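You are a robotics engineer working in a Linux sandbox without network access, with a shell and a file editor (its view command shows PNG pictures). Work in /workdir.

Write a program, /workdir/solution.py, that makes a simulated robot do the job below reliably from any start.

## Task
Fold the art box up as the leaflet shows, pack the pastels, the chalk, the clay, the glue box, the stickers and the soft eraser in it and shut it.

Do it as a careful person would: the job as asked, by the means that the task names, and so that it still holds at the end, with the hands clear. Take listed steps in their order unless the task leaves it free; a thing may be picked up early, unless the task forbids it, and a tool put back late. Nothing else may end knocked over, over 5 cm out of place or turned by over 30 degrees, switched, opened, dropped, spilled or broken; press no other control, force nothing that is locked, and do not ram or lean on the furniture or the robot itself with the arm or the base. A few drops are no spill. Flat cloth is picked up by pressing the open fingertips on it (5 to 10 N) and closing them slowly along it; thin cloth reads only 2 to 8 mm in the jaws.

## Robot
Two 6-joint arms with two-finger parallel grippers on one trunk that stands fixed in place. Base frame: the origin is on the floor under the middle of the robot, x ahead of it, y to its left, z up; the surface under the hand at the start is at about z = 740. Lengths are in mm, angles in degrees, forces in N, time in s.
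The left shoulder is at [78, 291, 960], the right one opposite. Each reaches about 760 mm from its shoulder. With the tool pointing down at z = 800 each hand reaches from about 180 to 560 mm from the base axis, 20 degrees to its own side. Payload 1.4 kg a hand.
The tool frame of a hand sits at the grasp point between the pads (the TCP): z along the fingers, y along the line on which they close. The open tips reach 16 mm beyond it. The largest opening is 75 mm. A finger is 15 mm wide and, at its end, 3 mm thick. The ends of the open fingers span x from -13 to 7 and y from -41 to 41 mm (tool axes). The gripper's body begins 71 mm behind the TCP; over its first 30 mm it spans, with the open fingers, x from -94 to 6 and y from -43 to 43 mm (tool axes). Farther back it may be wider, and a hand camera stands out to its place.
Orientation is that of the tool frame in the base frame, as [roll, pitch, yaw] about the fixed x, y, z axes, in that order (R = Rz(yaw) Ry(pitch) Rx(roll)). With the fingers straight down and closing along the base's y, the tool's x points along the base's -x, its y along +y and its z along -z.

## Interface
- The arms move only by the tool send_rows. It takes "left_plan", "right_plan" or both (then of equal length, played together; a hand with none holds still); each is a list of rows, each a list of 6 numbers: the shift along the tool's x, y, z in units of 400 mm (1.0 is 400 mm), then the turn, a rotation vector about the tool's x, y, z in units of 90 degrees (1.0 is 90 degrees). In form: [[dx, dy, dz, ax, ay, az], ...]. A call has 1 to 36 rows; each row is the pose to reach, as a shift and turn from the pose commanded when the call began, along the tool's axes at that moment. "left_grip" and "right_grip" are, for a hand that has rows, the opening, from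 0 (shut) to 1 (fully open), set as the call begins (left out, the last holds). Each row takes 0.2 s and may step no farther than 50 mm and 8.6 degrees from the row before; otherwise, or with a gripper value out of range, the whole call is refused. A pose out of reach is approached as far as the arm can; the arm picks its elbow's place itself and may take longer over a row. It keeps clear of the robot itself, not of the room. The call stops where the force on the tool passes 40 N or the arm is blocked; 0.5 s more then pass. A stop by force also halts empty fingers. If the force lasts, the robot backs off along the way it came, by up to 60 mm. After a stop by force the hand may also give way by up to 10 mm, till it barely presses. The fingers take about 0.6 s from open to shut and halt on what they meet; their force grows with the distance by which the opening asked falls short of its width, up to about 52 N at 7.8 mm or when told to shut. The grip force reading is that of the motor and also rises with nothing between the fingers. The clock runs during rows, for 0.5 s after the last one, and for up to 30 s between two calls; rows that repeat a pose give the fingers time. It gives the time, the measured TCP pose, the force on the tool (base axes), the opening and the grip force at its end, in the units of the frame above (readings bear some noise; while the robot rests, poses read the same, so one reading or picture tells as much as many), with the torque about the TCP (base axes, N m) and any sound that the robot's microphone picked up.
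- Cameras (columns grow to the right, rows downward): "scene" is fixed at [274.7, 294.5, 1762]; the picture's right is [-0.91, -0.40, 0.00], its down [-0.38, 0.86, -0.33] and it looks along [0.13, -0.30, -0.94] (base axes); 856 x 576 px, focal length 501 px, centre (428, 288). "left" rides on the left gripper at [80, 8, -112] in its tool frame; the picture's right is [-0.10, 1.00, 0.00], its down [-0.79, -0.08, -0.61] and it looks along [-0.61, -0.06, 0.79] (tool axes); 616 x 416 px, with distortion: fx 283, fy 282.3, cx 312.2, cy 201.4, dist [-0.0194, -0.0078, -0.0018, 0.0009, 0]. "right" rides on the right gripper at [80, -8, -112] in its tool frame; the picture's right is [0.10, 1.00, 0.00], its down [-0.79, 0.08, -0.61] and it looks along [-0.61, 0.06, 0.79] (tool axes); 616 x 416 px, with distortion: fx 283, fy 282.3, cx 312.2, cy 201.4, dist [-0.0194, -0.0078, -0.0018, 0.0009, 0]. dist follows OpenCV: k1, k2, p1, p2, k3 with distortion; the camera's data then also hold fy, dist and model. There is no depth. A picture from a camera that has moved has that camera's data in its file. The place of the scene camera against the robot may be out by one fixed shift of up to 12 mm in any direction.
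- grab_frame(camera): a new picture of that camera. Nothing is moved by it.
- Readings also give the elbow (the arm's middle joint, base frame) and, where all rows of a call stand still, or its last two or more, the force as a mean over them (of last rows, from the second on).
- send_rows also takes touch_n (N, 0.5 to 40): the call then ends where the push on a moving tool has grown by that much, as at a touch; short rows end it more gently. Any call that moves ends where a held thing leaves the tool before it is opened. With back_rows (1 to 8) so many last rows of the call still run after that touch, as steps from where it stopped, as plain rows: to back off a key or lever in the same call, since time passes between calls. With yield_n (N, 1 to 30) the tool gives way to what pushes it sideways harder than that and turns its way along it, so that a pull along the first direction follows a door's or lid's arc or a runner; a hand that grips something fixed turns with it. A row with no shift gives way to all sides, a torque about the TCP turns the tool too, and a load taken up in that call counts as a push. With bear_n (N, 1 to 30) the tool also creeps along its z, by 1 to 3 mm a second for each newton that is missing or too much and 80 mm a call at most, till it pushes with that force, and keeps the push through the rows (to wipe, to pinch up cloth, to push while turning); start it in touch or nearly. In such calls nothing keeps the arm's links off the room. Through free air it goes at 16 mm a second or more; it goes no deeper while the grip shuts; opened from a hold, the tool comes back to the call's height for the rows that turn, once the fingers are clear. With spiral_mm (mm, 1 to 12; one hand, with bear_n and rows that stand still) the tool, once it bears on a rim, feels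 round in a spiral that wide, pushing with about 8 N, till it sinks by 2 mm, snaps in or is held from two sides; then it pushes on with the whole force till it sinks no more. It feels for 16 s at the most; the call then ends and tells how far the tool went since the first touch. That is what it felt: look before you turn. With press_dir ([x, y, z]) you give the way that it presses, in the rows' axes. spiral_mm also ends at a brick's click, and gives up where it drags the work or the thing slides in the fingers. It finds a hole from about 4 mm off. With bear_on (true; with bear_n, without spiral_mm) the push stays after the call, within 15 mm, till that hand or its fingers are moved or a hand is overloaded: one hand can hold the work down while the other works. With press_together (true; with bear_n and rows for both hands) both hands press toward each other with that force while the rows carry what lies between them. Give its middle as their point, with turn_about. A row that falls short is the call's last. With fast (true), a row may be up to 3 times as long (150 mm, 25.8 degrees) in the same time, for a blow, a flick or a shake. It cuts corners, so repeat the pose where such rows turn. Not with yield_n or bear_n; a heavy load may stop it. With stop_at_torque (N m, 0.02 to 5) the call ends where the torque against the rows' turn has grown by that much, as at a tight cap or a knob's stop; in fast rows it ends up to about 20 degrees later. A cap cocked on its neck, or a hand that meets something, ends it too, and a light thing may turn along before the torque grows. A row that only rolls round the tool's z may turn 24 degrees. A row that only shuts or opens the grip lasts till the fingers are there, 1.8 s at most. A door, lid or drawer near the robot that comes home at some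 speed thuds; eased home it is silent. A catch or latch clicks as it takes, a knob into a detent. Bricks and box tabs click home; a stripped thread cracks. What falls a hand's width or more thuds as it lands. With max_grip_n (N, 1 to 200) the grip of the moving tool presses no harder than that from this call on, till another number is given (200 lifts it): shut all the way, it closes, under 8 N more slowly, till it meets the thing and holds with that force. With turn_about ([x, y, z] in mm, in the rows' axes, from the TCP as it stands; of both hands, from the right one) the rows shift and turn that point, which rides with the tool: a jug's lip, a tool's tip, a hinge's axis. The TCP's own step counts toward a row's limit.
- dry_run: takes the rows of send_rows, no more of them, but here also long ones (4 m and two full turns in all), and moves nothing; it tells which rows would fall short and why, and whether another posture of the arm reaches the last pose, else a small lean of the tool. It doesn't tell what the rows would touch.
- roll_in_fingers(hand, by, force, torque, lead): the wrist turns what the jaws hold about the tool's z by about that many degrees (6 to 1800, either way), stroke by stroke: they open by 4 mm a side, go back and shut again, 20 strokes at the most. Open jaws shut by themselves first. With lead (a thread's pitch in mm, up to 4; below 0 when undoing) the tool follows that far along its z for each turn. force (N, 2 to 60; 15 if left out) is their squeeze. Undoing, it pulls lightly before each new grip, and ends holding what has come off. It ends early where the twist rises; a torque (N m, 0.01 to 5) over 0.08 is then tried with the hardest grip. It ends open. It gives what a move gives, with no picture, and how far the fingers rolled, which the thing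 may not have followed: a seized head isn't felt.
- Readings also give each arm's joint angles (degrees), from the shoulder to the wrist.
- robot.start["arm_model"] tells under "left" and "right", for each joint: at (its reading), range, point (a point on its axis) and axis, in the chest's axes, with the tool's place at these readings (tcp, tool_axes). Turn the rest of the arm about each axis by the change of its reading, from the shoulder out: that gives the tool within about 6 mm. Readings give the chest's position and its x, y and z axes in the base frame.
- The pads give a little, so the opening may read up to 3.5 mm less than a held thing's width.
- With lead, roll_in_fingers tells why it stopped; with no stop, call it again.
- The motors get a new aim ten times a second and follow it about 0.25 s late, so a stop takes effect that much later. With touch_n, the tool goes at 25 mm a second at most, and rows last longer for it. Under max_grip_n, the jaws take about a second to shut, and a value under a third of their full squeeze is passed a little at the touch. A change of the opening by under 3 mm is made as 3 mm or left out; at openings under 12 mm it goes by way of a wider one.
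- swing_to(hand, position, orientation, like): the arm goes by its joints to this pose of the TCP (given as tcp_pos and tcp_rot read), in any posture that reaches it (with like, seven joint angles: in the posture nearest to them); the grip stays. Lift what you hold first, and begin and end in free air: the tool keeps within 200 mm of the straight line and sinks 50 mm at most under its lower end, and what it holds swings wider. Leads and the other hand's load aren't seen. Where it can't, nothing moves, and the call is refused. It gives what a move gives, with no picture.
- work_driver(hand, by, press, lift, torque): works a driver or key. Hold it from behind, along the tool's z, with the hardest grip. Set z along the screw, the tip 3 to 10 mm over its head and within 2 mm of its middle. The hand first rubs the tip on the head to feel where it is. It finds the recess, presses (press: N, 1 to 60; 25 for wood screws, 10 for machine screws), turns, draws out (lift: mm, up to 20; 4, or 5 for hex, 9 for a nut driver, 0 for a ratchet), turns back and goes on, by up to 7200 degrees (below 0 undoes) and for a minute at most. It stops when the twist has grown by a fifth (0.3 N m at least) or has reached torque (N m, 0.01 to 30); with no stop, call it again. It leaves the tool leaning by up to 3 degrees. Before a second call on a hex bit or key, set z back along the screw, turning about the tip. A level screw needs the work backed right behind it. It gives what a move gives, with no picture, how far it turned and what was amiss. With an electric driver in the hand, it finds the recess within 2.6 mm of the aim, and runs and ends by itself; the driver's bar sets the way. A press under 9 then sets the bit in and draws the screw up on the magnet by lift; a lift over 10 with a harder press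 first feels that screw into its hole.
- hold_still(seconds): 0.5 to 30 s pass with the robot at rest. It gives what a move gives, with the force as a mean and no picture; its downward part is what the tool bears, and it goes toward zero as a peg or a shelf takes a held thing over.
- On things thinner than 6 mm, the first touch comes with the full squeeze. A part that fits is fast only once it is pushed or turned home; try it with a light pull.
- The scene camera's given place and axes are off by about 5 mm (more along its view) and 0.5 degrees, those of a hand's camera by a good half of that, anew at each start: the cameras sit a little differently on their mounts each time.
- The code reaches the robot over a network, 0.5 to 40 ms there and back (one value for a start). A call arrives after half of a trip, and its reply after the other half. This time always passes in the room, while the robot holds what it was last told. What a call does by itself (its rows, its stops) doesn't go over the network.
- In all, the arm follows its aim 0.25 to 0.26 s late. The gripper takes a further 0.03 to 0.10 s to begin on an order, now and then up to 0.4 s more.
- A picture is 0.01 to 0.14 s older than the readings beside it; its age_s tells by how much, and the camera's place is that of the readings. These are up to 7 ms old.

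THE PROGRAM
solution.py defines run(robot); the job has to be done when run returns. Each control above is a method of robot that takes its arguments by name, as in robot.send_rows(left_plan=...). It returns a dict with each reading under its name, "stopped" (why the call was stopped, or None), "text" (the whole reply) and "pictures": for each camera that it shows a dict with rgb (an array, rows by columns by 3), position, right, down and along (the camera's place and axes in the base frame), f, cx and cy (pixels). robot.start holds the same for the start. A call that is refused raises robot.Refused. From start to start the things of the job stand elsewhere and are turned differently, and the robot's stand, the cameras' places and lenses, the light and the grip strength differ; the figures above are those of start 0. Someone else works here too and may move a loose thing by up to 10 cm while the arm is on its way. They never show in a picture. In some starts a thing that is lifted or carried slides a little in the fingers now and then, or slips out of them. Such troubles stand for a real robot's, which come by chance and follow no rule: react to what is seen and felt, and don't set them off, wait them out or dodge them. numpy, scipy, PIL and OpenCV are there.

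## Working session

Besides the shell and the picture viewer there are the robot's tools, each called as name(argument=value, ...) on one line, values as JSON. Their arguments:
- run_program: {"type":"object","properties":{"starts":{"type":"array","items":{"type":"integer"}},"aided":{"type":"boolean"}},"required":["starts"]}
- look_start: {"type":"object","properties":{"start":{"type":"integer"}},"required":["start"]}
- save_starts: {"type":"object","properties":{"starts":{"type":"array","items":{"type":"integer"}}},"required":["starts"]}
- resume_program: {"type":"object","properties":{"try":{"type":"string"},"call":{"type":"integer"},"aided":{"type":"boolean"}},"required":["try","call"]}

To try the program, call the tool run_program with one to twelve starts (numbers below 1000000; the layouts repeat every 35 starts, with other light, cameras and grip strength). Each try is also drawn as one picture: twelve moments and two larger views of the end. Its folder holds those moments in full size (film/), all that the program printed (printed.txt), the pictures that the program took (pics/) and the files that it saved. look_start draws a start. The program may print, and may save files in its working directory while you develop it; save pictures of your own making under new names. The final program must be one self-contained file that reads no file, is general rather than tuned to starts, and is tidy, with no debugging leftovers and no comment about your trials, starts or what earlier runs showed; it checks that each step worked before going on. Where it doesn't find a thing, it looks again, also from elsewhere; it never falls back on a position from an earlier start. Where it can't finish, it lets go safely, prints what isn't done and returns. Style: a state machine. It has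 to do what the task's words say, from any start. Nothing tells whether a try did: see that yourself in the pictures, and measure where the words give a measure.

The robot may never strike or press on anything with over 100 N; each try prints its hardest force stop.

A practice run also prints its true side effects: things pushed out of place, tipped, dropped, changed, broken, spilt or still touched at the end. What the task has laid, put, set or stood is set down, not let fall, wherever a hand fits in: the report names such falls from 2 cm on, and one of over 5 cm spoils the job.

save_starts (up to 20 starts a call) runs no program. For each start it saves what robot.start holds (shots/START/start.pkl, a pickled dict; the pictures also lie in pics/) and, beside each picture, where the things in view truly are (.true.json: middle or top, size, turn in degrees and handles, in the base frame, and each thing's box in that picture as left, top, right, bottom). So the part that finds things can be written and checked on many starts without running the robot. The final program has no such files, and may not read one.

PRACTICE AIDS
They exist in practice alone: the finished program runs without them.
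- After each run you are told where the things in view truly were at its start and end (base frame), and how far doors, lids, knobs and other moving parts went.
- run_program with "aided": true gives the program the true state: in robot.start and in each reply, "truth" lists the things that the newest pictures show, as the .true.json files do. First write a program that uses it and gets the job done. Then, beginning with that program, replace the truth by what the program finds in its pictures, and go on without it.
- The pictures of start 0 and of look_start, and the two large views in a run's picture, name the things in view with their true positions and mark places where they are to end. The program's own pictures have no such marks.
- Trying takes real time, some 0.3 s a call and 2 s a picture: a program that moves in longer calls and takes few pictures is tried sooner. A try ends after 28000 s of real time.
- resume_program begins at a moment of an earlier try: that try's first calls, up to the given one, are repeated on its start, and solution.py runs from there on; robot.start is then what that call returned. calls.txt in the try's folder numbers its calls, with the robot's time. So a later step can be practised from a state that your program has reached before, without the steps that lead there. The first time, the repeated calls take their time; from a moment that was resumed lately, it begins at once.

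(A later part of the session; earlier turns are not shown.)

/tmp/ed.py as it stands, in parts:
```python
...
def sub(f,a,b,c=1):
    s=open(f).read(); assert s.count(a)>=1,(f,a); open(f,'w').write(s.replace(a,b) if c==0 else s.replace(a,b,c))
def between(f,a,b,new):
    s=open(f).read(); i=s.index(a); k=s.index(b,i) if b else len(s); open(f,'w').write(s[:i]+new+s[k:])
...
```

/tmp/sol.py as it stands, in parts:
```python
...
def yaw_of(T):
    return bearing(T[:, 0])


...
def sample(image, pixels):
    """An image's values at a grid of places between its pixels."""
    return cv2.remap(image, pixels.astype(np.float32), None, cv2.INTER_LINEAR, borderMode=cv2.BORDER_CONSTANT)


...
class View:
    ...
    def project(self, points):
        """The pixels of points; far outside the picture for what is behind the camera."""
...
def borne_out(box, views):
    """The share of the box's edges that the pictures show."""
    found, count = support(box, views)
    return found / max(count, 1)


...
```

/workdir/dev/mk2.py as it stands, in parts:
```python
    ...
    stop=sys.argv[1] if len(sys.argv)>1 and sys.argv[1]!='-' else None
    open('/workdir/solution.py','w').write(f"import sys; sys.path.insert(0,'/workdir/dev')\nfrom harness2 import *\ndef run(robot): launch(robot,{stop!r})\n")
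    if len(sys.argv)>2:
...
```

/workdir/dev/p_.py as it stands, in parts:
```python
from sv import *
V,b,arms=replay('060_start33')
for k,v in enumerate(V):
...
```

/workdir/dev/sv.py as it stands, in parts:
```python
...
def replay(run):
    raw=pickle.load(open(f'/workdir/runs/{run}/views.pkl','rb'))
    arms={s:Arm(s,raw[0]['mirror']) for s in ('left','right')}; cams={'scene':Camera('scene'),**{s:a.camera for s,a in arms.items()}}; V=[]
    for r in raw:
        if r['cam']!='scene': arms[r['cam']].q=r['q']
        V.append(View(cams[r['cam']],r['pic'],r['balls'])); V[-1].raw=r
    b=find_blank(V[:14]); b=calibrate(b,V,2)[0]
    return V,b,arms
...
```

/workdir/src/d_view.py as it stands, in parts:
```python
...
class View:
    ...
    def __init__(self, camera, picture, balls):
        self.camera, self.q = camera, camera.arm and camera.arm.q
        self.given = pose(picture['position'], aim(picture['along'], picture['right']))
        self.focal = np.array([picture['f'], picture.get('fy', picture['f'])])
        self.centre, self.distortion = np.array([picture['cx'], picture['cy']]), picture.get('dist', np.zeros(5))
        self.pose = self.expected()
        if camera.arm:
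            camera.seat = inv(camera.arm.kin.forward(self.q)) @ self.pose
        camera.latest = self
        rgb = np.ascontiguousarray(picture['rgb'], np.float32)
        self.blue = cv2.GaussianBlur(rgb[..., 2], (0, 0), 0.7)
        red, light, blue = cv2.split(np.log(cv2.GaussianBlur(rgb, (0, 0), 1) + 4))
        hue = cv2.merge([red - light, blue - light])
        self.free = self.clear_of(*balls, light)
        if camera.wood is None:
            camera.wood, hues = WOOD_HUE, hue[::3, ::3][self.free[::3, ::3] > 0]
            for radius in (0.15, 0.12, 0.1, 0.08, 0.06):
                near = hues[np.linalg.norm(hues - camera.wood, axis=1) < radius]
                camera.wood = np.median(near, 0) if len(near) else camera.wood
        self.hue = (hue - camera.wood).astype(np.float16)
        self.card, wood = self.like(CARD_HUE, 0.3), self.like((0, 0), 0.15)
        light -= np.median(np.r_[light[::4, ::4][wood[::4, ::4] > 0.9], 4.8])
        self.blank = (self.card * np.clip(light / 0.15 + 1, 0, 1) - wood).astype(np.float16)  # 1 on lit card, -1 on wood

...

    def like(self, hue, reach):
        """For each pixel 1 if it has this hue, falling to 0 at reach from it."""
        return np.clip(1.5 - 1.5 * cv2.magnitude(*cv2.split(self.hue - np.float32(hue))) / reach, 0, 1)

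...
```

```bash
cd /workdir; cat src/k_job.py
```

```text
# ---------------------------------------------------------------- the job

WORK_PLACE, PACKING_PLACE = on_table(408, -50, -20), on_table(380, -20, 10)  # where both arms reach best

# what each thing is to lie on, or where it is to lie in the box (x, y, yaw)
PACKING = {'pastels': (-35, 30, 0), 'chalk': 'pastels', 'clay': (-35, -35, 0), 'glue box': (49, 0, 90),
           'stickers': 'glue box', 'soft eraser': 'clay'}

SIDES = dict(near=(0, 110), far=(0, 110))
FRONT_EARS = dict(far_front_ear=(-60, 120), near_front_ear=(-60, 120))
BACK_EARS = dict(near_back_ear=(-60, 120), far_back_ear=(-60, 120))
FRONT = dict(front=(0, 95), top=(0, 90), inner=(0, 100))
LID = dict(back=(0, 92), lid=(0, 95), flap=(-10, 110), near_wing=(0, 110), far_wing=(0, 110))

# For each state: how often it may be entered, the state to go on with after trouble in it, the creases that
# have to be measured again then, and what is left undone if the job ends in it.
State = namedtuple('State', 'patience fallback creases undone')
UNFOLDED, UNSHUT = 'the box is not folded up, nothing is packed and it is not shut', 'the box is not shut'
STATES = {
    'survey': State(4, 'survey', {}, UNFOLDED),
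    'plan_work': State(5, 'plan_work', {}, UNFOLDED),
    'drag_blank': State(14, 'plan_work', {}, UNFOLDED),
    'hook_side': State(5, 'drag_blank', SIDES, UNFOLDED),
    'carry_blank': State(5, 'drag_blank', SIDES, UNFOLDED),
    'raise_sides': State(10, 'raise_sides', SIDES, UNFOLDED),
    'front_ears': State(16, 'front_ears', FRONT_EARS, UNFOLDED),
    'raise_front': State(6, 'front_ears', {'front': (0, 80), **FRONT_EARS}, UNFOLDED),
    'roll_front': State(4, 'roll_front', FRONT, UNFOLDED),
    'lock_front': State(4, 'roll_front', FRONT, UNFOLDED),
    'back_ears': State(10, 'back_ears', BACK_EARS, UNFOLDED),
    'raise_lid': State(4, 'raise_lid', LID, UNFOLDED),
    'fold_wings': State(20, 'fold_wings', LID, UNFOLDED),
    'fold_flap': State(8, 'fold_flap', LID, UNFOLDED),
    'set_box': State(6, 'set_box', LID, UNSHUT),
    'pack': State(24, 'pack', {}, UNSHUT),
    'lower_lid': State(4, 'fold_wings', LID, UNSHUT),
    'tuck_flap': State(4, 'check_lid', LID, UNSHUT),
    'press_lid': State(4, 'check_lid', LID, UNSHUT),
    'check_lid': State(8, 'fold_wings', LID, UNSHUT),
    'recover': State(20, None, {}, None),
}


class Job(Mover):
    """The job as a state machine: each state is a method that gives the name of the next."""

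    def __init__(self, robot):
        super().__init__(robot)
        self.visits, self.working = Counter(), 'survey'

    def step(self, state):
        """Runs a state and gives the next one, or None at the end."""
        self.visits[state] += 1
        self.working = self.working if state == 'recover' else state
        if self.visits[state] > STATES[state].patience:
            return self.give_up()
        try:
            return getattr(self, state)()
        except (Trouble, self.robot.Refused) as trouble:
            print(f'{state}: {trouble}')
            return 'recover'

    def free_hands(self):
        self.hold, self.pressing = None, False
        loads = [self.let_go(arm) for arm in (self.right, self.left)]
        for arm in (self.right, self.left, self.right):
            with contextlib.suppress(NoWay):
                self.rest(arm)
        return [load.name for load in loads if load]

    def recover(self):
        """Frees the hands after trouble and looks how things stand."""
        state, dropped = STATES[self.working], self.free_hands()
        if self.working == 'survey':
            self.reset(1)
            return 'survey'
        self.look(2.5 * ON_TABLE, **state.creases)
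        if state.creases:
            self.inspect(self.left if self.locked else self.right, **state.creases)
        for name in dropped:
            self.find_again(name, [self.see(camera) for camera in (self.scene, self.left.camera, self.right.camera)])
        return state.fallback

    def give_up(self):
        with contextlib.suppress(Trouble, self.robot.Refused):
            self.free_hands()
        print(f'Not done: {STATES[self.working].undone}.')
        if STATES[self.working].undone == UNSHUT and self.unpacked():
            print(f'Not packed: {", ".join(self.unpacked())}.')

    def in_the_way(self, floors):
        """The things that the box would meet in these places."""
        rim = np.vstack([rim_of(self.box.but(floor))[::3] for floor in floors])
        return [name for name in THINGS if name in self.blocks and self.blocks[name].room(rim, 0).min() < 14]

    def work_places(self, along):
        """The places for making the tray, with the front wall hooked there: (worth, place, things in the way, along)."""
        table, choices = self.table, tray_ways(along)
        places = np.array([on_table(*p) for p in itertools.product(range(385, 476, 15), range(-178, 63, 16), range(-40, -9, 5))])
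        slack = self.left.solve(places[:, None] @ np.array(carry_path(np.eye(4), np.eye(4))))[1].min(1)
        for ways in choices:
            places, slack = places[slack > 2], slack[slack > 2]
            slack = np.minimum(slack, np.max([self.right.solve(places[:, None] @ poses_of(way.path))[1].min(1) for way in ways], 0))
        hand = self.right.kin.hand(HOOK_OPENING)
        swept = np.vstack([np.c_[app(T, hand[:, :3]), hand[:, 3]] for ways in choices[:4] for T in poses_of(ways[0].path)])
        low, rim = swept[swept[:, 2] - swept[:, 3] < 30], rim_of(placed(self.box))[::3]
        things = {name: block for name, block in self.blocks.items() if name in THINGS}
        for place, worth in zip(places[slack > 2], np.minimum(slack[slack > 2], 7)):
            dragged = np.vstack([app(blend(self.box.floor, place, part), rim) for part in (0.25, 0.5, 0.75, 1)])
            room = min(table.room(dragged[-len(rim):], -10).min(),
                       table.depth(app(place, [(-10, -87, 0), (-10, 87, 0), (along - 20, -215, 0)])).min())
            overhang = max(-table.depth(app(place, [(-101, -87, 0), (-101, 87, 0)])).min(), 0)
            rooms = {name: min(block.room(dragged, 0).min(), block.room(app(place, low[:, :3]), low[:, 3]).min() + 8)
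                     for name, block in things.items()}
            crowded = [name for name in rooms if rooms[name] < 22]
            if room > 12:
                room = min([room, 36] + [rooms[name] for name in rooms if name not in crowded])
                worth += room / 6 - overhang / 10 - along / 30 - gap(place, WORK_PLACE) @ [0.04, 0.2] - 4 * len(crowded)
                yield worth, place, crowded, along

    def plan_work(self):
        """Chooses where the tray is to be made, and clears that place."""
        places = sorted((option for along in FRONT_HOOKS for option in self.work_places(along)), key=lambda option: -option[0])
        for worth, self.place, crowded, self.along in places[:120]:
            cleared = copy.copy(self)
            cleared.box = self.box.but(self.place)
            cleared.blocks = {name: block for name, block in self.blocks.items() if name not in crowded}
            if cleared.can_hook() and all(cleared.best_way(self.right, ways) for ways in tray_ways(self.along)[::-1]):
                self.log('work', round(worth, 1), self.place[:2, 3], round(yaw_of(self.place)), crowded, self.along)
                self.clear_away(crowded)
                return 'drag_blank'
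        raise Trouble('there is no room to fold the box')

    def clear_away(self, names, floors=()):
        """Puts things aside, out of the box's way through these places and to its work place."""
        floors = [*floors, *(blend(self.box.floor, self.place, part) for part in np.linspace(0, 1, 5)), self.place @ pose([0, -70, 0])]
        for name in names:
            self.park(name, [self.box.but(floor) for floor in floors])

    def can_hook(self):
        return (self.margin(self.left, carry_path(self.box.floor, self.place), 20, skip=[*PANELS, 'partner']).min() > 4
                and self.best_way(self.right, far_press_ways()) is not None)

    def drag_blank(self):
        """Draws the flat blank to its work place."""
        for arm in (self.left, self.right):
            self.rest(arm)
        self.look(2.5 * ON_TABLE)
        if (gap(self.box.floor, self.place) < [30, 7]).all() and self.can_hook():
            return 'hook_side'
        floors, poses = self.plan_drag(self.place)
        self.log('drag', len(floors), len(poses), floors[-1][:2, 3].round(), round(yaw_of(floors[-1])))
        if self.in_the_way(floors[1:]):
            self.clear_away(self.in_the_way(floors[1:]), floors)
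        else:
            self.drag_box(floors, poses, min(7 + self.visits['drag_blank'], 12))
        return 'drag_blank'

    def hook_side(self):
        """The right hand holds the far side down; the left takes the near side and turns the blank up, which creases both."""
        left, right = self.left, self.right
        self.hold_down(right, self.choose(right, far_press_ways()).path, 0)
        if self.box.angles['near'] < 38:
            self.hook(left, SIDE_HOOK)
            self.go({left: left.pose @ CENTRING}, {left: 0}, stride=5, wait=4, max_grip_n=200)
        else:
            self.slip_over(left, self.box['near'] @ SIDE_GRIP)
            self.grip(left, 0, max_grip_n=200)
            self.follow(left, [Box(about_far(turn), {'near': angle})['near'] @ SIDE_GRIP for turn, angle in ((10, 48), (23, 26))], stride=10)
        self.rep('side', left)
        if left.opening < 1:
            raise Trouble('the near side is not in the jaws')
        grip = inv(self.box.floor) @ left.pose
        self.follow(left, [turned_up(grip, turn) for turn in (7, 14, 21, 27)], wait=1)
        self.follow(left, [turned_up(grip, turn) for turn in (21, 14, 9)])
        self.lift_off(right, 30)
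        flat = self.box.but(far=22, near=25)
        self.box = flat.but(flat.floor @ about_far(30))
        self.rest(right)
        self.box = flat
        return 'carry_blank'

    def carry_blank(self):
        """Sets the blank down in its place and folds the near side over."""
        left, path = self.left, carry_path(self.box.floor, self.place @ pose([-9, 0, 0]))
        self.go({left: path[0]})
        self.go({left: path[1:6]}, turn=5, wait=1)
        self.go({left: path[6:9]}, wait=1)
        self.go({left: path[9:-1]}, wait=1)
        self.grip(left, 30, 4)
        self.box = self.box.but(self.place, near=60, far=18)
        self.go({left: path[-1]})
        self.approach(left, FLOOR_PRESS, 60)
        self.inspect(self.right, 2.5 * ON_TABLE, near=(30, 90), far=(0, 40))
        return 'raise_sides' if self.box.angles['far'] > 8 and self.box.angles['near'] > 40 else 'drag_blank'

    def raise_sides(self):
        self.hold_floor(self.place)
        side = next((side for side in ('far', 'near') if self.box.angles[side] < 80), None)
        if side is None:
            return 'front_ears'
        way, back = side_push_paths(self.box, side)
        self.approach(self.right, way, 40)
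        self.follow(self.right, way[1], wait=1)
        self.follow(self.right, way[2:], stride=8, wait=2)
        self.follow(self.right, back, stride=8)
        self.box = self.box.but(**{side: 89, side + '_front_ear': -38, side + '_back_ear': -38})
        self.inspect(self.right, **{side: (20, 110), side + '_front_ear': (-60, 10)})
        return 'raise_sides'

    def front_ears(self):
        self.hold_floor(self.place)
        ear = next((ear for ear in ('far_front_ear', 'near_front_ear') if self.box.angles[ear] < 72), None)
        if ear is None:
            return 'raise_front'
        self.fold(self.right, ear, ear_ways(self.box, ear), dwell=30)
        self.inspect(self.right, **{ear: (-40, 120)})
        return 'front_ears'

    def raise_front(self):
        self.hold_floor(self.place)
        path = front_hook_path(self.along)
        self.hook(self.right, path)
        self.follow(self.right, [pose(shift) @ path[-1].pose for shift in ([0, -25, 0], [0, -50, 40])], stride=10)
        self.box = self.box.but(front=44)
        self.inspect(self.right, front=(0, 80))
        return 'roll_front' if self.box.angles['front'] > 25 else 'raise_front'

    def roll_front(self):
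        self.hold_floor(self.place)
        right, paths = self.right, roll_paths(self.box)
        self.approach(right, paths[0][0], 60)
        self.follow(right, paths[0][0][1])
        self.follow(right, paths[0][0][2:], stride=10)
        for path, opening in paths[1:]:
            self.follow(right, path, opening, stride=8)
        return 'lock_front'

    def lock_front(self):
        """Squeezes the inner wall upright, so that its tabs find their slots, and presses them home."""
        right, self.heard = self.right, ''
        self.follow(right, [clamp_step(29, -13, 3, -78), clamp_step(29, -5, 3, -81)], 0, turn=2, wait=2, max_grip_n=200)
        self.follow(right, clamp_step(29), 0, turn=3, wait=4, max_grip_n=6)
        self.follow(right, clamp_step(36, 0, 14), stride=6, wait=1)
        self.rep('slid', right)
        y = app(inv(self.box.floor) @ right.pose, TIP)[1] + 1
        self.follow(right, [clamp_step(30, y=y - 1), clamp_step(-12, y=y)], 16, wait=1, max_grip_n=200)
        self.follow(right, clamp_step(-10, y=y), 0, wait=3)
        self.follow(right, [clamp_step(-2, 0, force, y) for force in (4, 25)], stride=8, wait=2)
        self.rep('pressed', right)
        self.follow(right, [clamp_step(-2, y=y), clamp_step(-50, y=y)])
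        self.box = self.box.but(front=90, top=85, inner=95, near=90, far=90, near_front_ear=90, far_front_ear=90)
        if 'click' not in self.heard:
            raise Trouble('the tabs have not clicked home')
        self.locked = True
        return 'back_ears'

    def back_ears(self):
        self.hold_front()
        ear = next((ear for ear in ('near_back_ear', 'far_back_ear') if self.box.angles[ear] < 75), None)
        if ear is None:
            return 'raise_lid'
        self.sweep(self.left, self.choose(self.left, sweep_ways(self.box, ear)))
        self.box = self.box.but(**{ear: 92})
        self.inspect(self.left, **{ear: (-40, 120)})
        return 'back_ears'

    def raise_lid(self):
        self.hold_front()
        box = placed(self.box).but(back=0)
        courses = [(-abs(flap) / 10, course(box.but(tilted(box.floor, 14), back=-3), dict(back=92, flap=flap), dict(back=30, flap=0), box.floor))
                   for flap in (0, -10, 10)]
        self.fold(self.left, 'flap', [fold_way('flap', grip, *c) for grip in FLAP_GRIPS for c in courses])
        self.inspect(self.left, back=(0, 60))
        return 'fold_wings' if self.box.angles['back'] > 15 else 'raise_lid'

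    def fold_wings(self):
        self.hold_front()
        wing = next((wing for wing in ('near_wing', 'far_wing') if self.box.angles[wing] < 81), None)
        if wing is None:
            return 'fold_flap'
        box, way = placed(self.box), 1 if wing == 'far_wing' else -1
        grips = [pinch(36, 48 * way, slant * way, camera) for slant in (45, 60, 80) for camera in (1, -1)]
        courses = [(end / 10 - 6 * (end < 157) - abs(last - 40) / 10,
                    course(box, {'back': last, 'flap': -12 * (end > 150), wing: end}, {'back': 30, 'flap': 0, wing: let_go_at(end)}))
                   for last in (25, 47, 70) for end in ((157, 110, 90) if box.angles[wing] < 40 else (157, 152))]
        self.fold(self.left, wing, [fold_way(wing, grip, *c) for grip in grips for c in courses], dwell=30)
        self.inspect(self.left, back=(5, 60), **{wing: (0, 110)})
        return 'fold_wings'

    def fold_flap(self):
        self.hold_front()
        courses = [((end - 150) / 3 + last / 10, course(placed(self.box), dict(back=last, flap=end), dict(back=30, flap=let_go_at(end))))
                   for end in (150, 140, 130, 120) for last in (10, 20, 35)]
        self.fold(self.left, 'flap', [fold_way('flap', grip, *c) for grip in FLAP_GRIPS for c in courses])
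        self.inspect(self.left, back=(5, 60), flap=(0, 110))
        return 'set_box' if self.box.angles['flap'] > 55 else 'fold_flap'

    def set_box(self):
        """Slides the box to where both hands reach into it and it can be shut."""
        if self.unpacked():
            self.hold_front()
            self.choose(self.left, closing_ways(self.box), PACKING_PLACE)
        return 'pack'

    def slots(self, name):
        """The places (worth, pose) in the box for a thing: its own, or if that is taken any that is free."""
        block, slot, floor = self.blocks[name], PACKING[name], self.box.floor @ pose([0, 0, CARD / 2])
        others = {key: other for key, other in self.blocks.items() if key != name and key in THINGS}
        tops = {key: other.pose @ pose([0, 0, other.size[2] / 2]) for key, other in others.items() if self.packed(key)}
        own = [tops[slot]] if slot in tops else [] if slot in THINGS else [floor @ pose([*slot[:2], 0], Rz(slot[2]))]
        spare = [floor @ pose([x, y, 0], Rz(yaw)) for x, y, yaw in itertools.product(range(-70, 71, 10), range(-50, 61, 10), (0, 90))]
        for bases in (own, [*tops.values(), *spare]):
            laid = [Block(base @ pose([0, 0, block.size[2] / 2]), block.size) for base in bases]
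            free = [spot.pose for spot in laid if self.inside(spot)
                    and all(other.room(spot.outline(), 0).min() > 3 for other in others.values())]
            if free:
                break
        return [(0, T @ pose(R=Rz(yaw))) for T in free[::len(free) // 30 + 1] for yaw in range(0, 360, 90 if name == 'stickers' else 180)]

    def inside(self, block):
        """Whether a thing lies in the box, under its rim and clear of where the wings and the flap go."""
        corners = app(inv(self.box.floor), block.corners())
        return ((corners > [-94, -74, -5]) & (corners < [94, 87, 49])).all()

    def packed(self, name):
        return name in self.blocks and self.inside(self.blocks[name])

    def unpacked(self):
        return [name for name in PACKING if not self.packed(name)]

    def pack(self):
        """Packs one thing: if there is one, one that can be picked up as it lies."""
        self.release_front()
        self.look()
        for name in THINGS.keys() - self.blocks.keys():
            with contextlib.suppress(Trouble):
                self.find_again(name, [])
        names = [name for name in self.unpacked() if name in self.blocks]
        if not names:
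            return self.give_up() if self.unpacked() else 'lower_lid'
        options = [(name, self.slots(name)) for name in names if PACKING[name] not in names]
        for name, slots in sorted(options, key=lambda option: not self.plan_move(*option)):
            if self.move_thing(name, slots):
                return 'pack'
        self.park(names[self.visits['pack'] % len(names)], [self.box])
        return 'pack'

    def lower_lid(self):
        """Pushes the lid over till its wings are in the box and its flap lies on the right hand's inner finger."""
        left, right, raised = self.left, self.right, 2 + len(LID_RAISING)
        self.rest(left)
        self.hold_front()
        self.closing = path = self.choose(left, closing_ways(self.box)).path
        self.approach(left, path, 0)
        self.follow(left, path[1], wait=1)
        self.follow(left, path[2:raised], stride=12, wait=20)
        self.grip(right, HORN_OPENING)
        self.hold, horn = None, horn_step(HORN_LEANS[0], 8, 1.5, 5)
        self.follow(right, [clamp_step(12), horn_step(HORN_LEANS[0], 6), horn], stride=8, wait=1)
        self.follow_both(path[raised:raised + len(LID_LOWERING)], horn, stride=8, wait=1)
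        self.box = self.box.but(back=90, lid=62)
        self.look(back=(60, 92), lid=(20, 95))
        if self.box.angles['lid'] < 54:
            raise Trouble('the lid does not come down')
        return 'tuck_flap'

    def tuck_flap(self):
        """Stands the shoehorn up, so that the flap slides down it into the box as the lid is pushed on."""
        self.follow(self.right, [horn_step(lean) for lean in HORN_LEANS], turn=4, wait=1)
        self.follow(self.left, self.closing[-1 - len(LID_TUCKING):-1], stride=5, wait=2)
        self.box = self.box.but(lid=82, flap=100)
        self.look(lid=(45, 95))
        self.rep('tucked', self.left)
        if self.box.angles['lid'] < 74:
            raise Trouble('the flap does not go in')
        return 'press_lid'

    def press_lid(self):
        """Draws the shoehorn out and presses the lid home."""
        left, (far, steep) = self.left, HORN_LEANS
        T, out = inv(self.box.floor) @ left.pose, horn_step(far).pose
        home = up(T, 55 - app(T, TIP)[2])
        self.follow_both(Step(up(T, -8), (0, 0, -7)), [horn_step((far + steep) / 2), out, out @ pose([0, 0, -35])],
                         {self.right: HORN_OPENING + 5}, stride=8, turn=6)
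        self.rep('out', left)
        self.follow(left, Step(home, (0, 0, -9)), stride=6, wait=25)
        self.rep('pressed', left)
        self.box = self.box.but(lid=90, flap=90)
        self.follow(left, [home, up(home, 15)], stride=3)
        self.lift_off(left)
        return 'check_lid'

    def check_lid(self):
        """Looks whether the lid stays shut with the hands clear, and presses it again if it stands ajar."""
        self.inspect(self.right, back=(60, 92), lid=(20, 100))
        for arm in (self.right, self.left):
            self.rest(arm)
        ajar = 180 - self.box.angles['back'] - self.box.angles['lid']
        if ajar < 4:
            print('The box is folded up, packed and shut.')
            return None
        if ajar > 17:
            raise Trouble('the lid has come open')
        T = up(lid_step(self.box, 0, 90, 90, 130, 2, 20, 0).pose, -1)
        self.hold_down(self.left, [Step(up(T, 75)), Step(up(T, 45)), Step(T), Step(T, 12 * DOWN)], 0)
        self.follow(self.left, Step(T, 12 * DOWN), wait=25)
        self.follow(self.left, [T, up(T, 15), up(T, 60)], stride=3)
        return 'check_lid'


def run(robot):
    job, state = Job(robot), 'survey'
    while state:
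        state = job.step(state)
```

```bash
cd /workdir; cat dev/cast.py; cat dev/ed.py; cat dev/harness2.py; cat dev/sv.py
```

```text
from mk2 import *
def views(n):
    m=Mock(); m.start=shots.start(n); T=shots.truth(n); j=MockJob.__new__(MockJob); j.mock=True; Body.__init__(j,m)
    box=Box(floor_from(T,None))
    balls=[np.concatenate(p) for p in zip(*[a.kin.balls(a.q,a.opening) for a in (j.left,j.right)])]
    return [View(c,m.start['pictures'][c.name],balls) for c in (j.scene,j.left.camera,j.right.camera)],box,T
if __name__=='__main__':
  R=[]
  for n in list(range(35))+list(range(1000,1020)):
    V,box,T=views(n); inner=~ndimage.binary_dilation(~footprint(box),iterations=6); ring=footprint(box,70)&~footprint(box,25)&(GRID[...,0]>360)
    for v in V:
        out=[]
        for m in (ring,inner):
            px=v.project(np.c_[GRID[m],np.full(m.sum(),740)])[None]; ok=sample(v.free,px)[0]>.9
            out.append(np.median(sample(v.hue.astype(np.float32),px)[0][ok],0)+v.camera.wood if ok.sum()>60 else np.full(2,np.nan))
        R.append(np.r_[out[0],out[1]-out[0],v.camera.wood-out[0]])
        if not np.abs(R[-1][4:]).max()<.04: print(n,v.camera.name,R[-1].round(2).tolist())
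  R=np.array(R); np.set_printoptions(precision=2); print(np.nanpercentile(R,[0,2,50,98,100],axis=0))
  print([ (n,n%35,np.round(shots.truth(n)['art box']['centre'][:2]).tolist(),np.round(shots.truth(n%35)['art box']['centre'][:2]).tolist()) for n in range(1000,1004)])
import re,os
os.chdir('/workdir')
def sub(f,a,b,c=1):
    s=open(f).read(); assert s.count(a)>=1,(f,a); open(f,'w').write(s.replace(a,b) if c==0 else s.replace(a,b,c))
def between(f,a,b,new):
    s=open(f).read(); i=s.index(a); k=s.index(b,i) if b else len(s); open(f,'w').write(s[:i]+new+s[k:])
A,B,C,D,ET,EW,F,H,I,W,K=['src/'+n+'.py' for n in 'a_math b_arm c_box d_view e_track e_where f_body h_moves i_survey j_work k_job'.split()]
"""development only: truth-based look, checkpoints, snapshots"""
from lib import *
import re,glob,os,json,traceback
CAL25={'left':[0.24,0.26,0.29,-0.64,1.06,-2.56],'right':[0.29,-0.18,0.8,-1.46,0.75,2.89]}
LOG=[None]
def log(*a):
    if LOG[0] is None: LOG[0]=open('log.txt','w')
    print(*a,file=LOG[0],flush=True)
NAME={'art box':'floor','art box left side':'near','art box right side':'far','art box left front ear':'near_front_ear','art box right front ear':'far_front_ear',
'art box left back ear':'near_back_ear','art box right back ear':'far_back_ear','art box front wall':'front','art box wall top':'top','art box inner wall':'inner','art box back wall':'back',
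'art box lid':'lid','art box lid flap':'flap','art box left lid wing':'near_wing','art box right lid wing':'far_wing'}
SHORT={n:''.join(w[0] for w in n.split('_')) if '_' in n else n for n in PANELS}
class Count:
    def __init__(s,r,n): s.r=r; s.n=n; s.last=n; s.start=r.start; s.Refused=r.Refused
    def __getattr__(s,k):
        f=getattr(s.r,k)
        def g(**a):
            o=f(**a); s.n+=1
            if k!='grab_frame': s.last=s.n
            return o
        return g
def floor_from(T,prev):
    b=T.get('art box')
    if not b: return prev
    B=on_table(*b['centre'][:2],b['yaw']); P=[((0,0),b['centre'][:2])]
    if b['tilt']>2: return None
    for n,t in T.items():
        k=NAME.get(n)
        if k in('near','far','front','back'): P.append((PANELS[k].hinge,t['pivot'][:2]))
        if k=='lid' and 'art box back wall' in T: P.append(((0,86.6+53.1*cos(T['art box back wall']['now'])),t['pivot'][:2]))
        if k=='flap' and 'art box back wall' in T and 'art box lid' in T:
            a=T['art box back wall']['now']; P.append(((0,86.6+53.1*cos(a)+163.1*cos(a+T['art box lid']['now'])),t['pivot'][:2]))
    if len(P)<3: return B
    a=np.array([complex(*p[0]) for p in P]); c=np.array([complex(*p[1]) for p in P]); z=np.sum((c-c.mean())*np.conj(a-a.mean())); z/=abs(z); o=c.mean()-z*a.mean()
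    return on_table(o.real,o.imag,np.degrees(np.angle(z)))
def mirror_truth(T,m):
    if m==1 or not T: return T or []
    out=[]
    for t in T:
        t=dict(t); t['name']=t['name'].replace('left','@').replace('right','left').replace('@','right')
        for k in ('centre','pivot'):
            if k in t: t[k]=[t[k][0],-t[k][1],t[k][2]]
        if 'yaw' in t: t['yaw']=wrap(180-t['yaw'])
        out.append(t)
    return out
class Dev:
    log=staticmethod(log); mock=False
    def note(s,r):
        super().note(r); s.t=r['time_s']
        extra=[l for l in r.get('text','').split('\n') if l and not re.match(r'(left|right)_[a-z_ ]+: |chest|time_s|head pan|(left|right) joints allow',l)]
        if extra: log('   >>',extra)
        return r
    def go(s,paths,openings=(),**k):
        for a,p in paths.items():
            m=s.margin(a,[x.pose for x in steps(p)],dict(openings).get(a,a.opening),skip=PANELS).min()
            if m<3-6*(a.load is not None): log('  CLOSE',a.side,round(m),app(inv(s.box.floor)@steps(p)[-1].pose,TIP))
        return super().go(paths,openings,**k)
    def play(s,commands,*a,**k):
        super().play(commands,*a,**k)
        for arm in commands:
            g=gap(arm.command,arm.reported)
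            if not s.mock and g[0]>15 and not s.touching(arm): log('  OFF',arm.side,g,'call',s.robot.n,arm.q,arm.plain.inverse(arm.command)[0])
    def touching(s,arm): return gap(arm.goal,arm.pose)[0]<12
    def route(s,a,*k):
        r=super().route(a,*k)
        if r[1]<0: log('  route',a.side,round(r[1]))
        return r
    def snap(s,tag,views=None,note=''):
        if s.mock: return
        views=views or [s.see(c) for c in (s.scene,s.left.camera,s.right.camera)]
        seen={t['name']:t for v in views for t in v.raw['truth']}; ims=[]
        for v in views:
            im=np.ascontiguousarray(v.raw['pic']['rgb'][:,:,::-1]); px=visible_edges(s.box,v).pixels if note else np.zeros((0,2))
            if not v.camera.arm:
                p=app(s.box.floor,[0,50,30]); u=v.project(p); k=v.focal[0]/np.linalg.norm(p-v.pose[:3,3])*1.0
                im=cv2.warpAffine(im,np.array([[1/k,0,308-u[0]/k],[0,1/k,208-u[1]/k]]),(616,416),flags=cv2.INTER_CUBIC); px=(px-u)/k+[308,208]
            for p in px: cv2.circle(im,tuple((p*16).astype(int)),14,(0,0,255),-1,cv2.LINE_AA,4)
            ims.append(im)
        im=np.hstack(ims); cv2.putText(im,f'{s.n} {tag}',(5,25),0,.8,(0,0,255),2); cv2.imwrite(f'snap_{s.n:02d}.png',im)
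        ang={NAME[n]:t['now'] for n,t in seen.items() if 'now' in t and n in NAME}; b=seen.get('art box'); Bt=floor_from(seen,None)
        if note: pickle.dump(dict(raw=[v.raw for v in views],before=s.before,box=s.box,cal={c.name:(c.mount,c.wood,c.arm and c.arm.kin.errors) for c in (s.scene,s.left.camera,s.right.camera)}),open(f'snap_{s.n:02d}.pkl','wb'))
        e='' if Bt is None else untwist(inv(s.shift@Bt)@s.box.floor)[[0,1,5]]
        log('SNAP',s.n,tag,note,s.box.floor[:2,3].round(),round(yaw_of(s.box.floor)),'err',e,'tilt',b and b['tilt'],' '.join(f"{SHORT[n]}={v:.0f}"+(f"/{ang[n]:.0f}" if n in ang and abs(ang[n]-v)>2.5 else '' if n in ang else '?') for n,v in s.box.angles.items() if n in tag.split() or abs(ang.get(n,v)-v)>2.5)); s.n+=1
    def look(s,*a,**k):
        if s.mock: return
        s.before=(s.box,a,k); super().look(*a,**k); s.snap(' '.join(k) or 'look',s.views,f'{borne_out(s.box,s.views):.2f}')
    def inspect(s,arm,*a,**k):
        if s.mock: return s.travel(arm,s.vantage(arm,k,[]),75)
        return super().inspect(arm,*a,**k)
    def hover(s,arm,T,o):
        if s.mock: s.see=lambda c:None
        return super().hover(arm,T,o)
    def find_again(s,name,views,*a):
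        if s.mock: return
        super().find_again(name,views,*a); t={t['name']:t for v in views for t in v.raw['truth']}.get(name); b=s.blocks[name]
        pickle.dump(dict(raw=[v.raw for v in views],poses=[v.pose for v in views],wood=[v.camera.wood for v in views],name=name,a=a),open(f'thing_{s.robot.n:03d}.pkl','wb'))
        if t: log('  found',name,b.pose[:3,3],'err',b.pose[:3,3]-app(s.shift,t['centre']),round(wrap(yaw_of(b.pose)-t['yaw'],90 if name=='stickers' else 180)),b.size,'tilt',t.get('tilt'))
    def rep(s,tag,a,off=TIP):
        T=a.pose; B=s.box.floor; log(f'  {tag}: {a.side[0]} tip',app(inv(B)@T,off),'err',B[:3,:3].T@(app(T,off)-app(a.goal,off)),np.degrees(B[:3,:3].T@logr(T[:3,:3]@a.goal[:3,:3].T)),'F',B[:3,:3].T@a.force,'w',a.opening)
    def see(s,cam):
        balls=[a.kin.balls(a.q,a.opening) for a in (s.left,s.right)]; balls=[np.concatenate(p) for p in zip(*balls)]
        g=s.robot.grab_frame(camera=cam.name); p=g['pictures'][cam.name]; p=p if s.mirror==1 else reflected(p); v=View(cam,p,balls)
        v.raw=dict(cam=cam.arm.side if cam.arm else 'scene',pic=p,balls=balls,q=v.q,truth=mirror_truth(g.get('truth'),s.mirror),mirror=s.mirror,arms={a.side:(a.q,a.reported,a.command,a.opening) for a in (s.left,s.right)}); return v
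    def recover(s):
        if s.mock: raise RuntimeError('recover')
        return super().recover()
    def record(s,views): pickle.dump([v.raw for v in views],open('views.pkl','wb'))
    def survey(s):
        r=super().survey()
        if r!='survey':
            import shots; n=int(os.getcwd().split('start')[-1]); T={t['name']:t for t in mirror_truth(list(shots.truth(n%35).values()),s.mirror)}; b=T['art box']; s.shift=s.box.floor@inv(floor_from(T,None))
            log('blank',s.box.floor[:2,3],round(yaw_of(s.box.floor),1),'err',s.box.floor[:2,3]-b['centre'][:2],round(wrap(yaw_of(s.box.floor)-b['yaw']),1),'offsets',s.left.kin.errors,s.right.kin.errors)
            log('things',[(k[:4],(*(s.blocks[k].pose[:2,3]-T[k]['centre'][:2]).round().astype(int).tolist(),round(wrap(yaw_of(s.blocks[k].pose)-T[k]['yaw'],90 if k=='stickers' else 180)),s.blocks[k].size[2]) if k in s.blocks and k in T else k in s.blocks) for k in THINGS])
            log('table',s.table.pose[:2,3],round(yaw_of(s.table.pose),1),s.table.walls)
        return r
class DevJob(Dev,Job): pass
def launch(robot,stop=None,cls=DevJob):
    t=robot.start.get('time_s',0); ck=None; mock=type(robot).__name__=='Mock'
    if t>0:
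        best=min(glob.glob('/workdir/runs/*/k2_*.pkl'),key=lambda f:(round(abs(float(f.split('_')[-1][:-4])-t),1),-os.path.getmtime(f)))
        ck=pickle.load(open(best,'rb')); log('resume',best,t)
    if ck is None:
        j=cls(Count(robot,0)); state=getattr(j,'first','survey')
    else:
        j=cls.__new__(cls); j.__dict__.update(visits=Counter(),working='survey'); j.__dict__.update(ck['d']); j.robot=Count(robot,ck['n']); state=ck['state']
    j.n=0; j.mock=mock; robot_job[0]=j
    import lib; lib.print=lambda *a:log('PRINT',*a)
    try:
        while state and state!=stop:
            t0=time.process_time()
            state=j.step(state) if state in STATES else getattr(j,state)()
            if not mock: pickle.dump(dict(d={k:v for k,v in j.__dict__.items() if k not in('robot','views','see')},n=j.robot.last,state=state),open(f'k2_{state}_{j.t:.2f}.pkl','wb'))
            log(f'== {state} at call {j.robot.last}, {j.t:.0f} s, cpu {time.process_time()-t0:.1f}')
            if j.visits['recover']>MAXREC: break
    except Exception:
        log(''.join(traceback.format_exc().splitlines(True)[3:]))
        if mock: raise
MAXREC=5
robot_job=[None]
"""sv.py RUN: replays the survey's pictures"""
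from ck import *
def replay(run):
    raw=pickle.load(open(f'/workdir/runs/{run}/views.pkl','rb'))
    arms={s:Arm(s,raw[0]['mirror']) for s in ('left','right')}; cams={'scene':Camera('scene'),**{s:a.camera for s,a in arms.items()}}; V=[]
    for r in raw:
        if r['cam']!='scene': arms[r['cam']].q=r['q']
        V.append(View(cams[r['cam']],r['pic'],r['balls'])); V[-1].raw=r
    b=find_blank(V[:14]); b=calibrate(b,V,2)[0]
    return V,b,arms
def sheet(V,extra=None,cols=4,out='/tmp/a.png'):
    ims=[]
    for k,v in enumerate(V):
        im=np.ascontiguousarray(v.raw['pic']['rgb'][:,:,::-1]); im[v.free<.5]//=2
        if extra: extra(v,im)
        im=cv2.resize(im,(462,312),interpolation=cv2.INTER_AREA); cv2.putText(im,str(k),(5,20),0,.7,(0,0,255),2); ims.append(im)
    while len(ims)%cols: ims.append(ims[0]*0)
    cv2.imwrite(out,np.vstack([np.hstack(ims[i:i+cols]) for i in range(0,len(ims),cols)]))
```

```bash
cd /workdir/dev; cat > /tmp/e.py <<'EOF'
import sys; sys.path.insert(0,'/workdir/dev')
from ed import *
between(D,"""            camera.wood, hues = WOOD_HUE""","        self.hue = (hue","""            camera.wood = self.wood_hue(hue)
""")
sub(D,'''    def like(self, hue, reach):''','''    def wood_hue(self, hue):
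        """The hue, near the usual one, that much of the table ahead has, with the card's hue beside it."""
        pixels = self.project(np.stack(np.meshgrid(range(350, 700, 8), range(-400, 400, 8), [TABLE]), -1)[:, :, 0])
        hues = sample(hue, pixels)[sample(self.free, pixels) > 0.9]

        def near(middle, radius):
            return hues[np.linalg.norm(hues - middle, axis=1) < radius]

        wood = max(WOOD_HUE + list(itertools.product(np.arange(-0.2, 0.21, 0.02), repeat=2)),
                   key=lambda wood: len(near(wood, 0.04)) ** 0.5 + 0.7 * len(near(wood + CARD_HUE, 0.05)) ** 0.5)
        return np.median(np.vstack([near(wood, 0.06), wood]), 0)

    def like(self, hue, reach):''')
EOF
python3 /tmp/e.py; time python3 cast.py
```

```text
8 left [0.07, -0.1, -0.06, 0.06, 0.14, -0.24]
21 left [0.02, -0.12, -0.02, 0.05, 0.18, -0.26]
28 right [0.16, -0.13, -0.12, 0.07, 0.08, -0.25]
1008 right [0.21, -0.32, -0.18, 0.25, 0.02, -0.05]
[[ 0.02 -0.44 -0.24  0.05 -0.01 -0.26]
 [ 0.1  -0.42 -0.22  0.23 -0.01 -0.04]
 [ 0.21 -0.34 -0.2   0.3   0.   -0.  ]
 [ 0.27 -0.21 -0.16  0.32  0.02  0.01]
 [ 0.29 -0.1  -0.02  0.35  0.18  0.03]]
[(1000, 20, [421.0, -136.0], [421.0, -136.0]), (1001, 21, [521.0, -101.0], [521.0, -101.0]), (1002, 22, [367.0, -99.0], [367.0, -99.0]), (1003, 23, [450.0, -146.0], [450.0, -146.0])]
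real	0m15.457s
user	0m13.966s
sys	0m1.292s
```

```bash
cd /workdir/dev; cat > /tmp/t.py <<'EOF'
import sys; sys.path.insert(0,'/workdir/dev')
from sv import *
for run in ('060_start33','060_start3'):
    V,b,arms=replay(run)
    print(run,b.floor[:2,3],yaw_of(b.floor),[(v.camera.name,round(borne_out(b,[v]),2)) for v in V if v.camera.name=='scene'],[c.wood for c in {v.camera for v in V}])
EOF
time python3 /tmp/t.py; cat ck.py; cat ../runs/060_start33/log.txt | head -80
```

```text
060_start33 [ 445.8 -126.8] 4.531283106806709 [('scene', np.float32(0.94)), ('scene', np.float32(0.95)), ('scene', np.float32(0.95)), ('scene', np.float32(0.95))] [array([ 0.1, -0.3]), array([ 0.1, -0.2]), array([ 0.1, -0.3])]
060_start3 [386.8 -66.2] 33.081893118908745 [('scene', np.float32(0.96)), ('scene', np.float32(0.96)), ('scene', np.float32(0.96)), ('scene', np.float32(0.96))] [array([ 0.2, -0.4]), array([ 0.3, -0.4]), array([ 0.2, -0.4])]
import sys; sys.path.insert(0,'/workdir/dev')
from mk2 import *
import harness2,io
harness2.LOG[0]=io.StringIO()
def load(run,state,k=0):
    f=sorted(glob.glob(f'/workdir/runs/{run}/k2_{state}_*.pkl'),key=lambda f:float(f.split('_')[-1][:-4]))[k]; ck=pickle.load(open(f,'rb'))
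    j=MockJob.__new__(MockJob); j.__dict__.update(ck['d']); j.robot=Count(Mock(),ck['n']); j.mock=True
    for a in (j.left,j.right): a.__dict__.setdefault('holding',False)
    return j
if __name__=='__main__':
  for s in (18,14,0,2,13,25,32):
    j=load(f'058_start{s}','front_ears'); w,place,way=j.best_way(j.right,ear_ways(j.box,'far_front_ear'))
    out=[]
    for k in (9,11,12,13):
        T=place@way.path[k].pose; q=j.right.solve(T)[0]; c,r=j.right.kin.balls(q,3); c2,r2=j.left.kin.balls(j.left.q,60)
        D=np.linalg.norm(c[:,None]-c2,axis=-1)-r[:,None]-r2; a,b=np.unravel_index(D.argmin(),D.shape)
        tr=j.table.room(c,r); out.append((k,round(D.min()),int(a),int(b),round(tr.min()),int(tr.argmin())))
    print(s,round(w),out,q, app(inv(place),c[40]))
blank [ 445.9 -126.8] 4.6 err [-0.1  0.2] 0.6 offsets [-0.3  0.2  0.1  1.1 -2.2 -1.7 -0.2  0.8  1.2 -0.  -0.3] [-0.5  0.2  0.2  0.9 -2.3  3.4  0.2 -0.8  0.4 -0.2 -0. ]
things [('past', (-5, 1, -1, 17)), ('glue', (0, -1, 0, 20)), ('stic', (-2, 0, 0, 20)), ('chal', (-2, 0, 0, 21)), ('clay', (0, 0, -3, 18)), ('soft', (0, 0, 3, 16))]
table [ 258.9 -128.5] 0.5 [(array([ 0., -1.,  0.]), np.float64(582.6024953583864))]
== plan_work at call 48, 78 s, cpu 21.0
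work 6.7 [385. -98.] -10 [] 0
== drag_blank at call 48, 78 s, cpu 1.7
SNAP 0 look 0.60 [ 448. -127.] 5 err [2.  0.1 0.1] tilt 0 
drag 9 2 [385. -98.] -10
  poked: l tip [ -1.4 281.1   2.3] err [-1.4  1.1  0.9] [0.1 0.1 0.2] F [-1.4  1.1  9.1] w 0.0
  poked: r tip [  -0.2 -116.1    1.8] err [-0.2 -1.1  0.4] [-0.1  0.  -0.1] F [ 1.  -0.4  9.6] w 0.0
  OFF right [51.   9.9] call 58 [ 17.4  36.4 110.2  29.3  92.6  -2.8] [ 18.4  38.9 112.6  34.   89.9  -1.8]
  drawn: l tip [  6.1 306.1   2.2] err [-4.2  1.5  1.1] [ 0.7  0.5 -0.4] F [-2.2 -2.3  8.2] w 0.0
  drawn: r tip [-70.6 -79.    3.1] err [18.9 -1.4  1.4] [ 0.1 -3.6  0. ] F [ 4.3 -1.4  8.6] w 0.0
SNAP 1 look 0.58 [ 408. -106.] -4 err [ 2.3 -0.8 -0.2] tilt 0 
== drag_blank at call 59, 106 s, cpu 0.7
SNAP 2 look 0.61 [ 408. -106.] -4 err [ 1.9 -0.8 -0.1] tilt 0 
== hook_side at call 64, 111 s, cpu 0.3
plan 7
  side: l tip [-108.    15.    96.4] err [ 4.  -3.6  4.7] [-0.3 -0.9 -0.4] F [ 1.4 -0.2 -0.2] w 2.1
  OFF left [16.   2.6] call 77 [ 58.7  18.8 103.8  16.4  95.4 -46.2] [ 57.9  19.3 102.4  15.   96.  -46.2]
== carry_blank at call 80, 148 s, cpu 0.2
  OFF left [16.7  3.1] call 83 [ 47.4  54.9  72.5  52.3  54.  -45. ] [ 47.4  56.9  72.7  53.1  52.7 -45.4]
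SNAP 3 near far 0.57 [387. -96.] -9 err [ 1.9 -0.9  0.3] tilt 0 far=18 near=55
  evidence [[63.0, 151.0], [59.0, 73.0]]
SNAP 4 near far 0.63 [387. -96.] -9 err [ 1.5 -1.2  0.1] tilt 0 far=18 near=55
  evidence [[111.0, 206.0], [86.0, 101.0]]
== raise_sides at call 92, 165 s, cpu 0.9
  CLOSE right 1 [ 41.3 -10.6  14.6]
  CLOSE right 2 [ 93.8 -10.6  88.3]
  lost 0.46
SNAP 5 far far_front_ear 0.43 [384. -95.] -9 err [-0.5 -0.3  0.4] tilt 0 far=89 near=55/57 ffe=-34
  evidence [[78.0, 183.0], [33.0, 43.0]]
  lost 0.54
SNAP 6 far far_front_ear 0.43 [384. -96.] -9 err [-0.6 -0.4  0.3] tilt 0 far=89 near=55/57 ffe=-35
  evidence [[115.0, 254.0], [53.0, 86.0]]
SNAP 7 far far_front_ear 0.58 [384. -96.] -10 err [-0.3 -0.4  0.2] tilt 0 far=89 near=54/57 ffe=-35
  evidence [[216.0, 343.0], [101.0, 136.0]]
== raise_sides at call 112, 210 s, cpu 2.5
SNAP 8 near near_front_ear 0.56 [382. -96.] -10 err [-2.7 -1.1 -0.2] tilt 0 near=88 nfe=-38
  evidence [[89.0, 156.0], [30.0, 35.0]]
== raise_sides at call 120, 228 s, cpu 0.5
== front_ears at call 120, 228 s, cpu 0.0
plan 12
  grip: r tip [ 128.2 -115.5   34.7] err [1.7 3.  1.6] [ 0.6 -0.3  0.1] F [-0.6 -0.1  0.4] w 2.1
  bent: r tip [ 82.6 -49.5  34.5] err [ 4.8 -2.   0.8] [-0.4 -1.3  0.4] F [0.6 0.5 1.2] w 2.1
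  lost 0.54
SNAP 9 far_front_ear 0.39 [380. -95.] -10 err [-4.8  0.2  0.1] tilt 0 ffe=86
  evidence [[35.0, 57.0]]
== front_ears at call 133, 254 s, cpu 0.9
plan -29
  grip: r tip [-126.8 -117.9   33.6] err [ 2.4 -0.8  1.2] [-0.5 -0.3 -0.2] F [-0.   2.   1.4] w 2.3
  bent: r tip [-57.2 -98.2  37.7] err [ 5.2 -0.3  2.8] [-0.4 -1.4 -0.8] F [ 0.5 -0.  -0.4] w 2.3
  lost 0.51
SNAP 10 near_front_ear 0.31 [380. -97.] -10 err [-3.3 -2.4  0.3] tilt 0 nfe=31
  evidence [[28.0, 45.0]]
== front_ears at call 145, 273 s, cpu 0.9
plan 7
  grip: r tip [ -77.2 -117.7   35.6] err [3.5 2.4 1.4] [ 0.5 -0.7 -0.1] F [-0.1 -0.3 -0. ] w 2.1
  bent: r tip [-76.2 -46.8  35.3] err [2.5 0.8 1.1] [ 0.2 -0.6 -0.9] F [-0.2  1.4  0.3] w 2.1
  lost 0.55
SNAP 11 near_front_ear 0.43 [378. -96.] -10 err [-5.9 -0.5 -0.4] tilt 0 nfe=-9/85
  evidence [[26.0, 54.0]]
SNAP 12 near_front_ear 0.60 [379. -95.] -10 err [-5.2 -0.3 -0.1] tilt 0 nfe=88/85
  evidence [[67.0, 116.0]]
== front_ears at call 162, 307 s, cpu 1.5
== raise_front at call 162, 307 s, cpu 0.0
real	0m36.843s
user	0m36.221s
sys	0m4.498s
```

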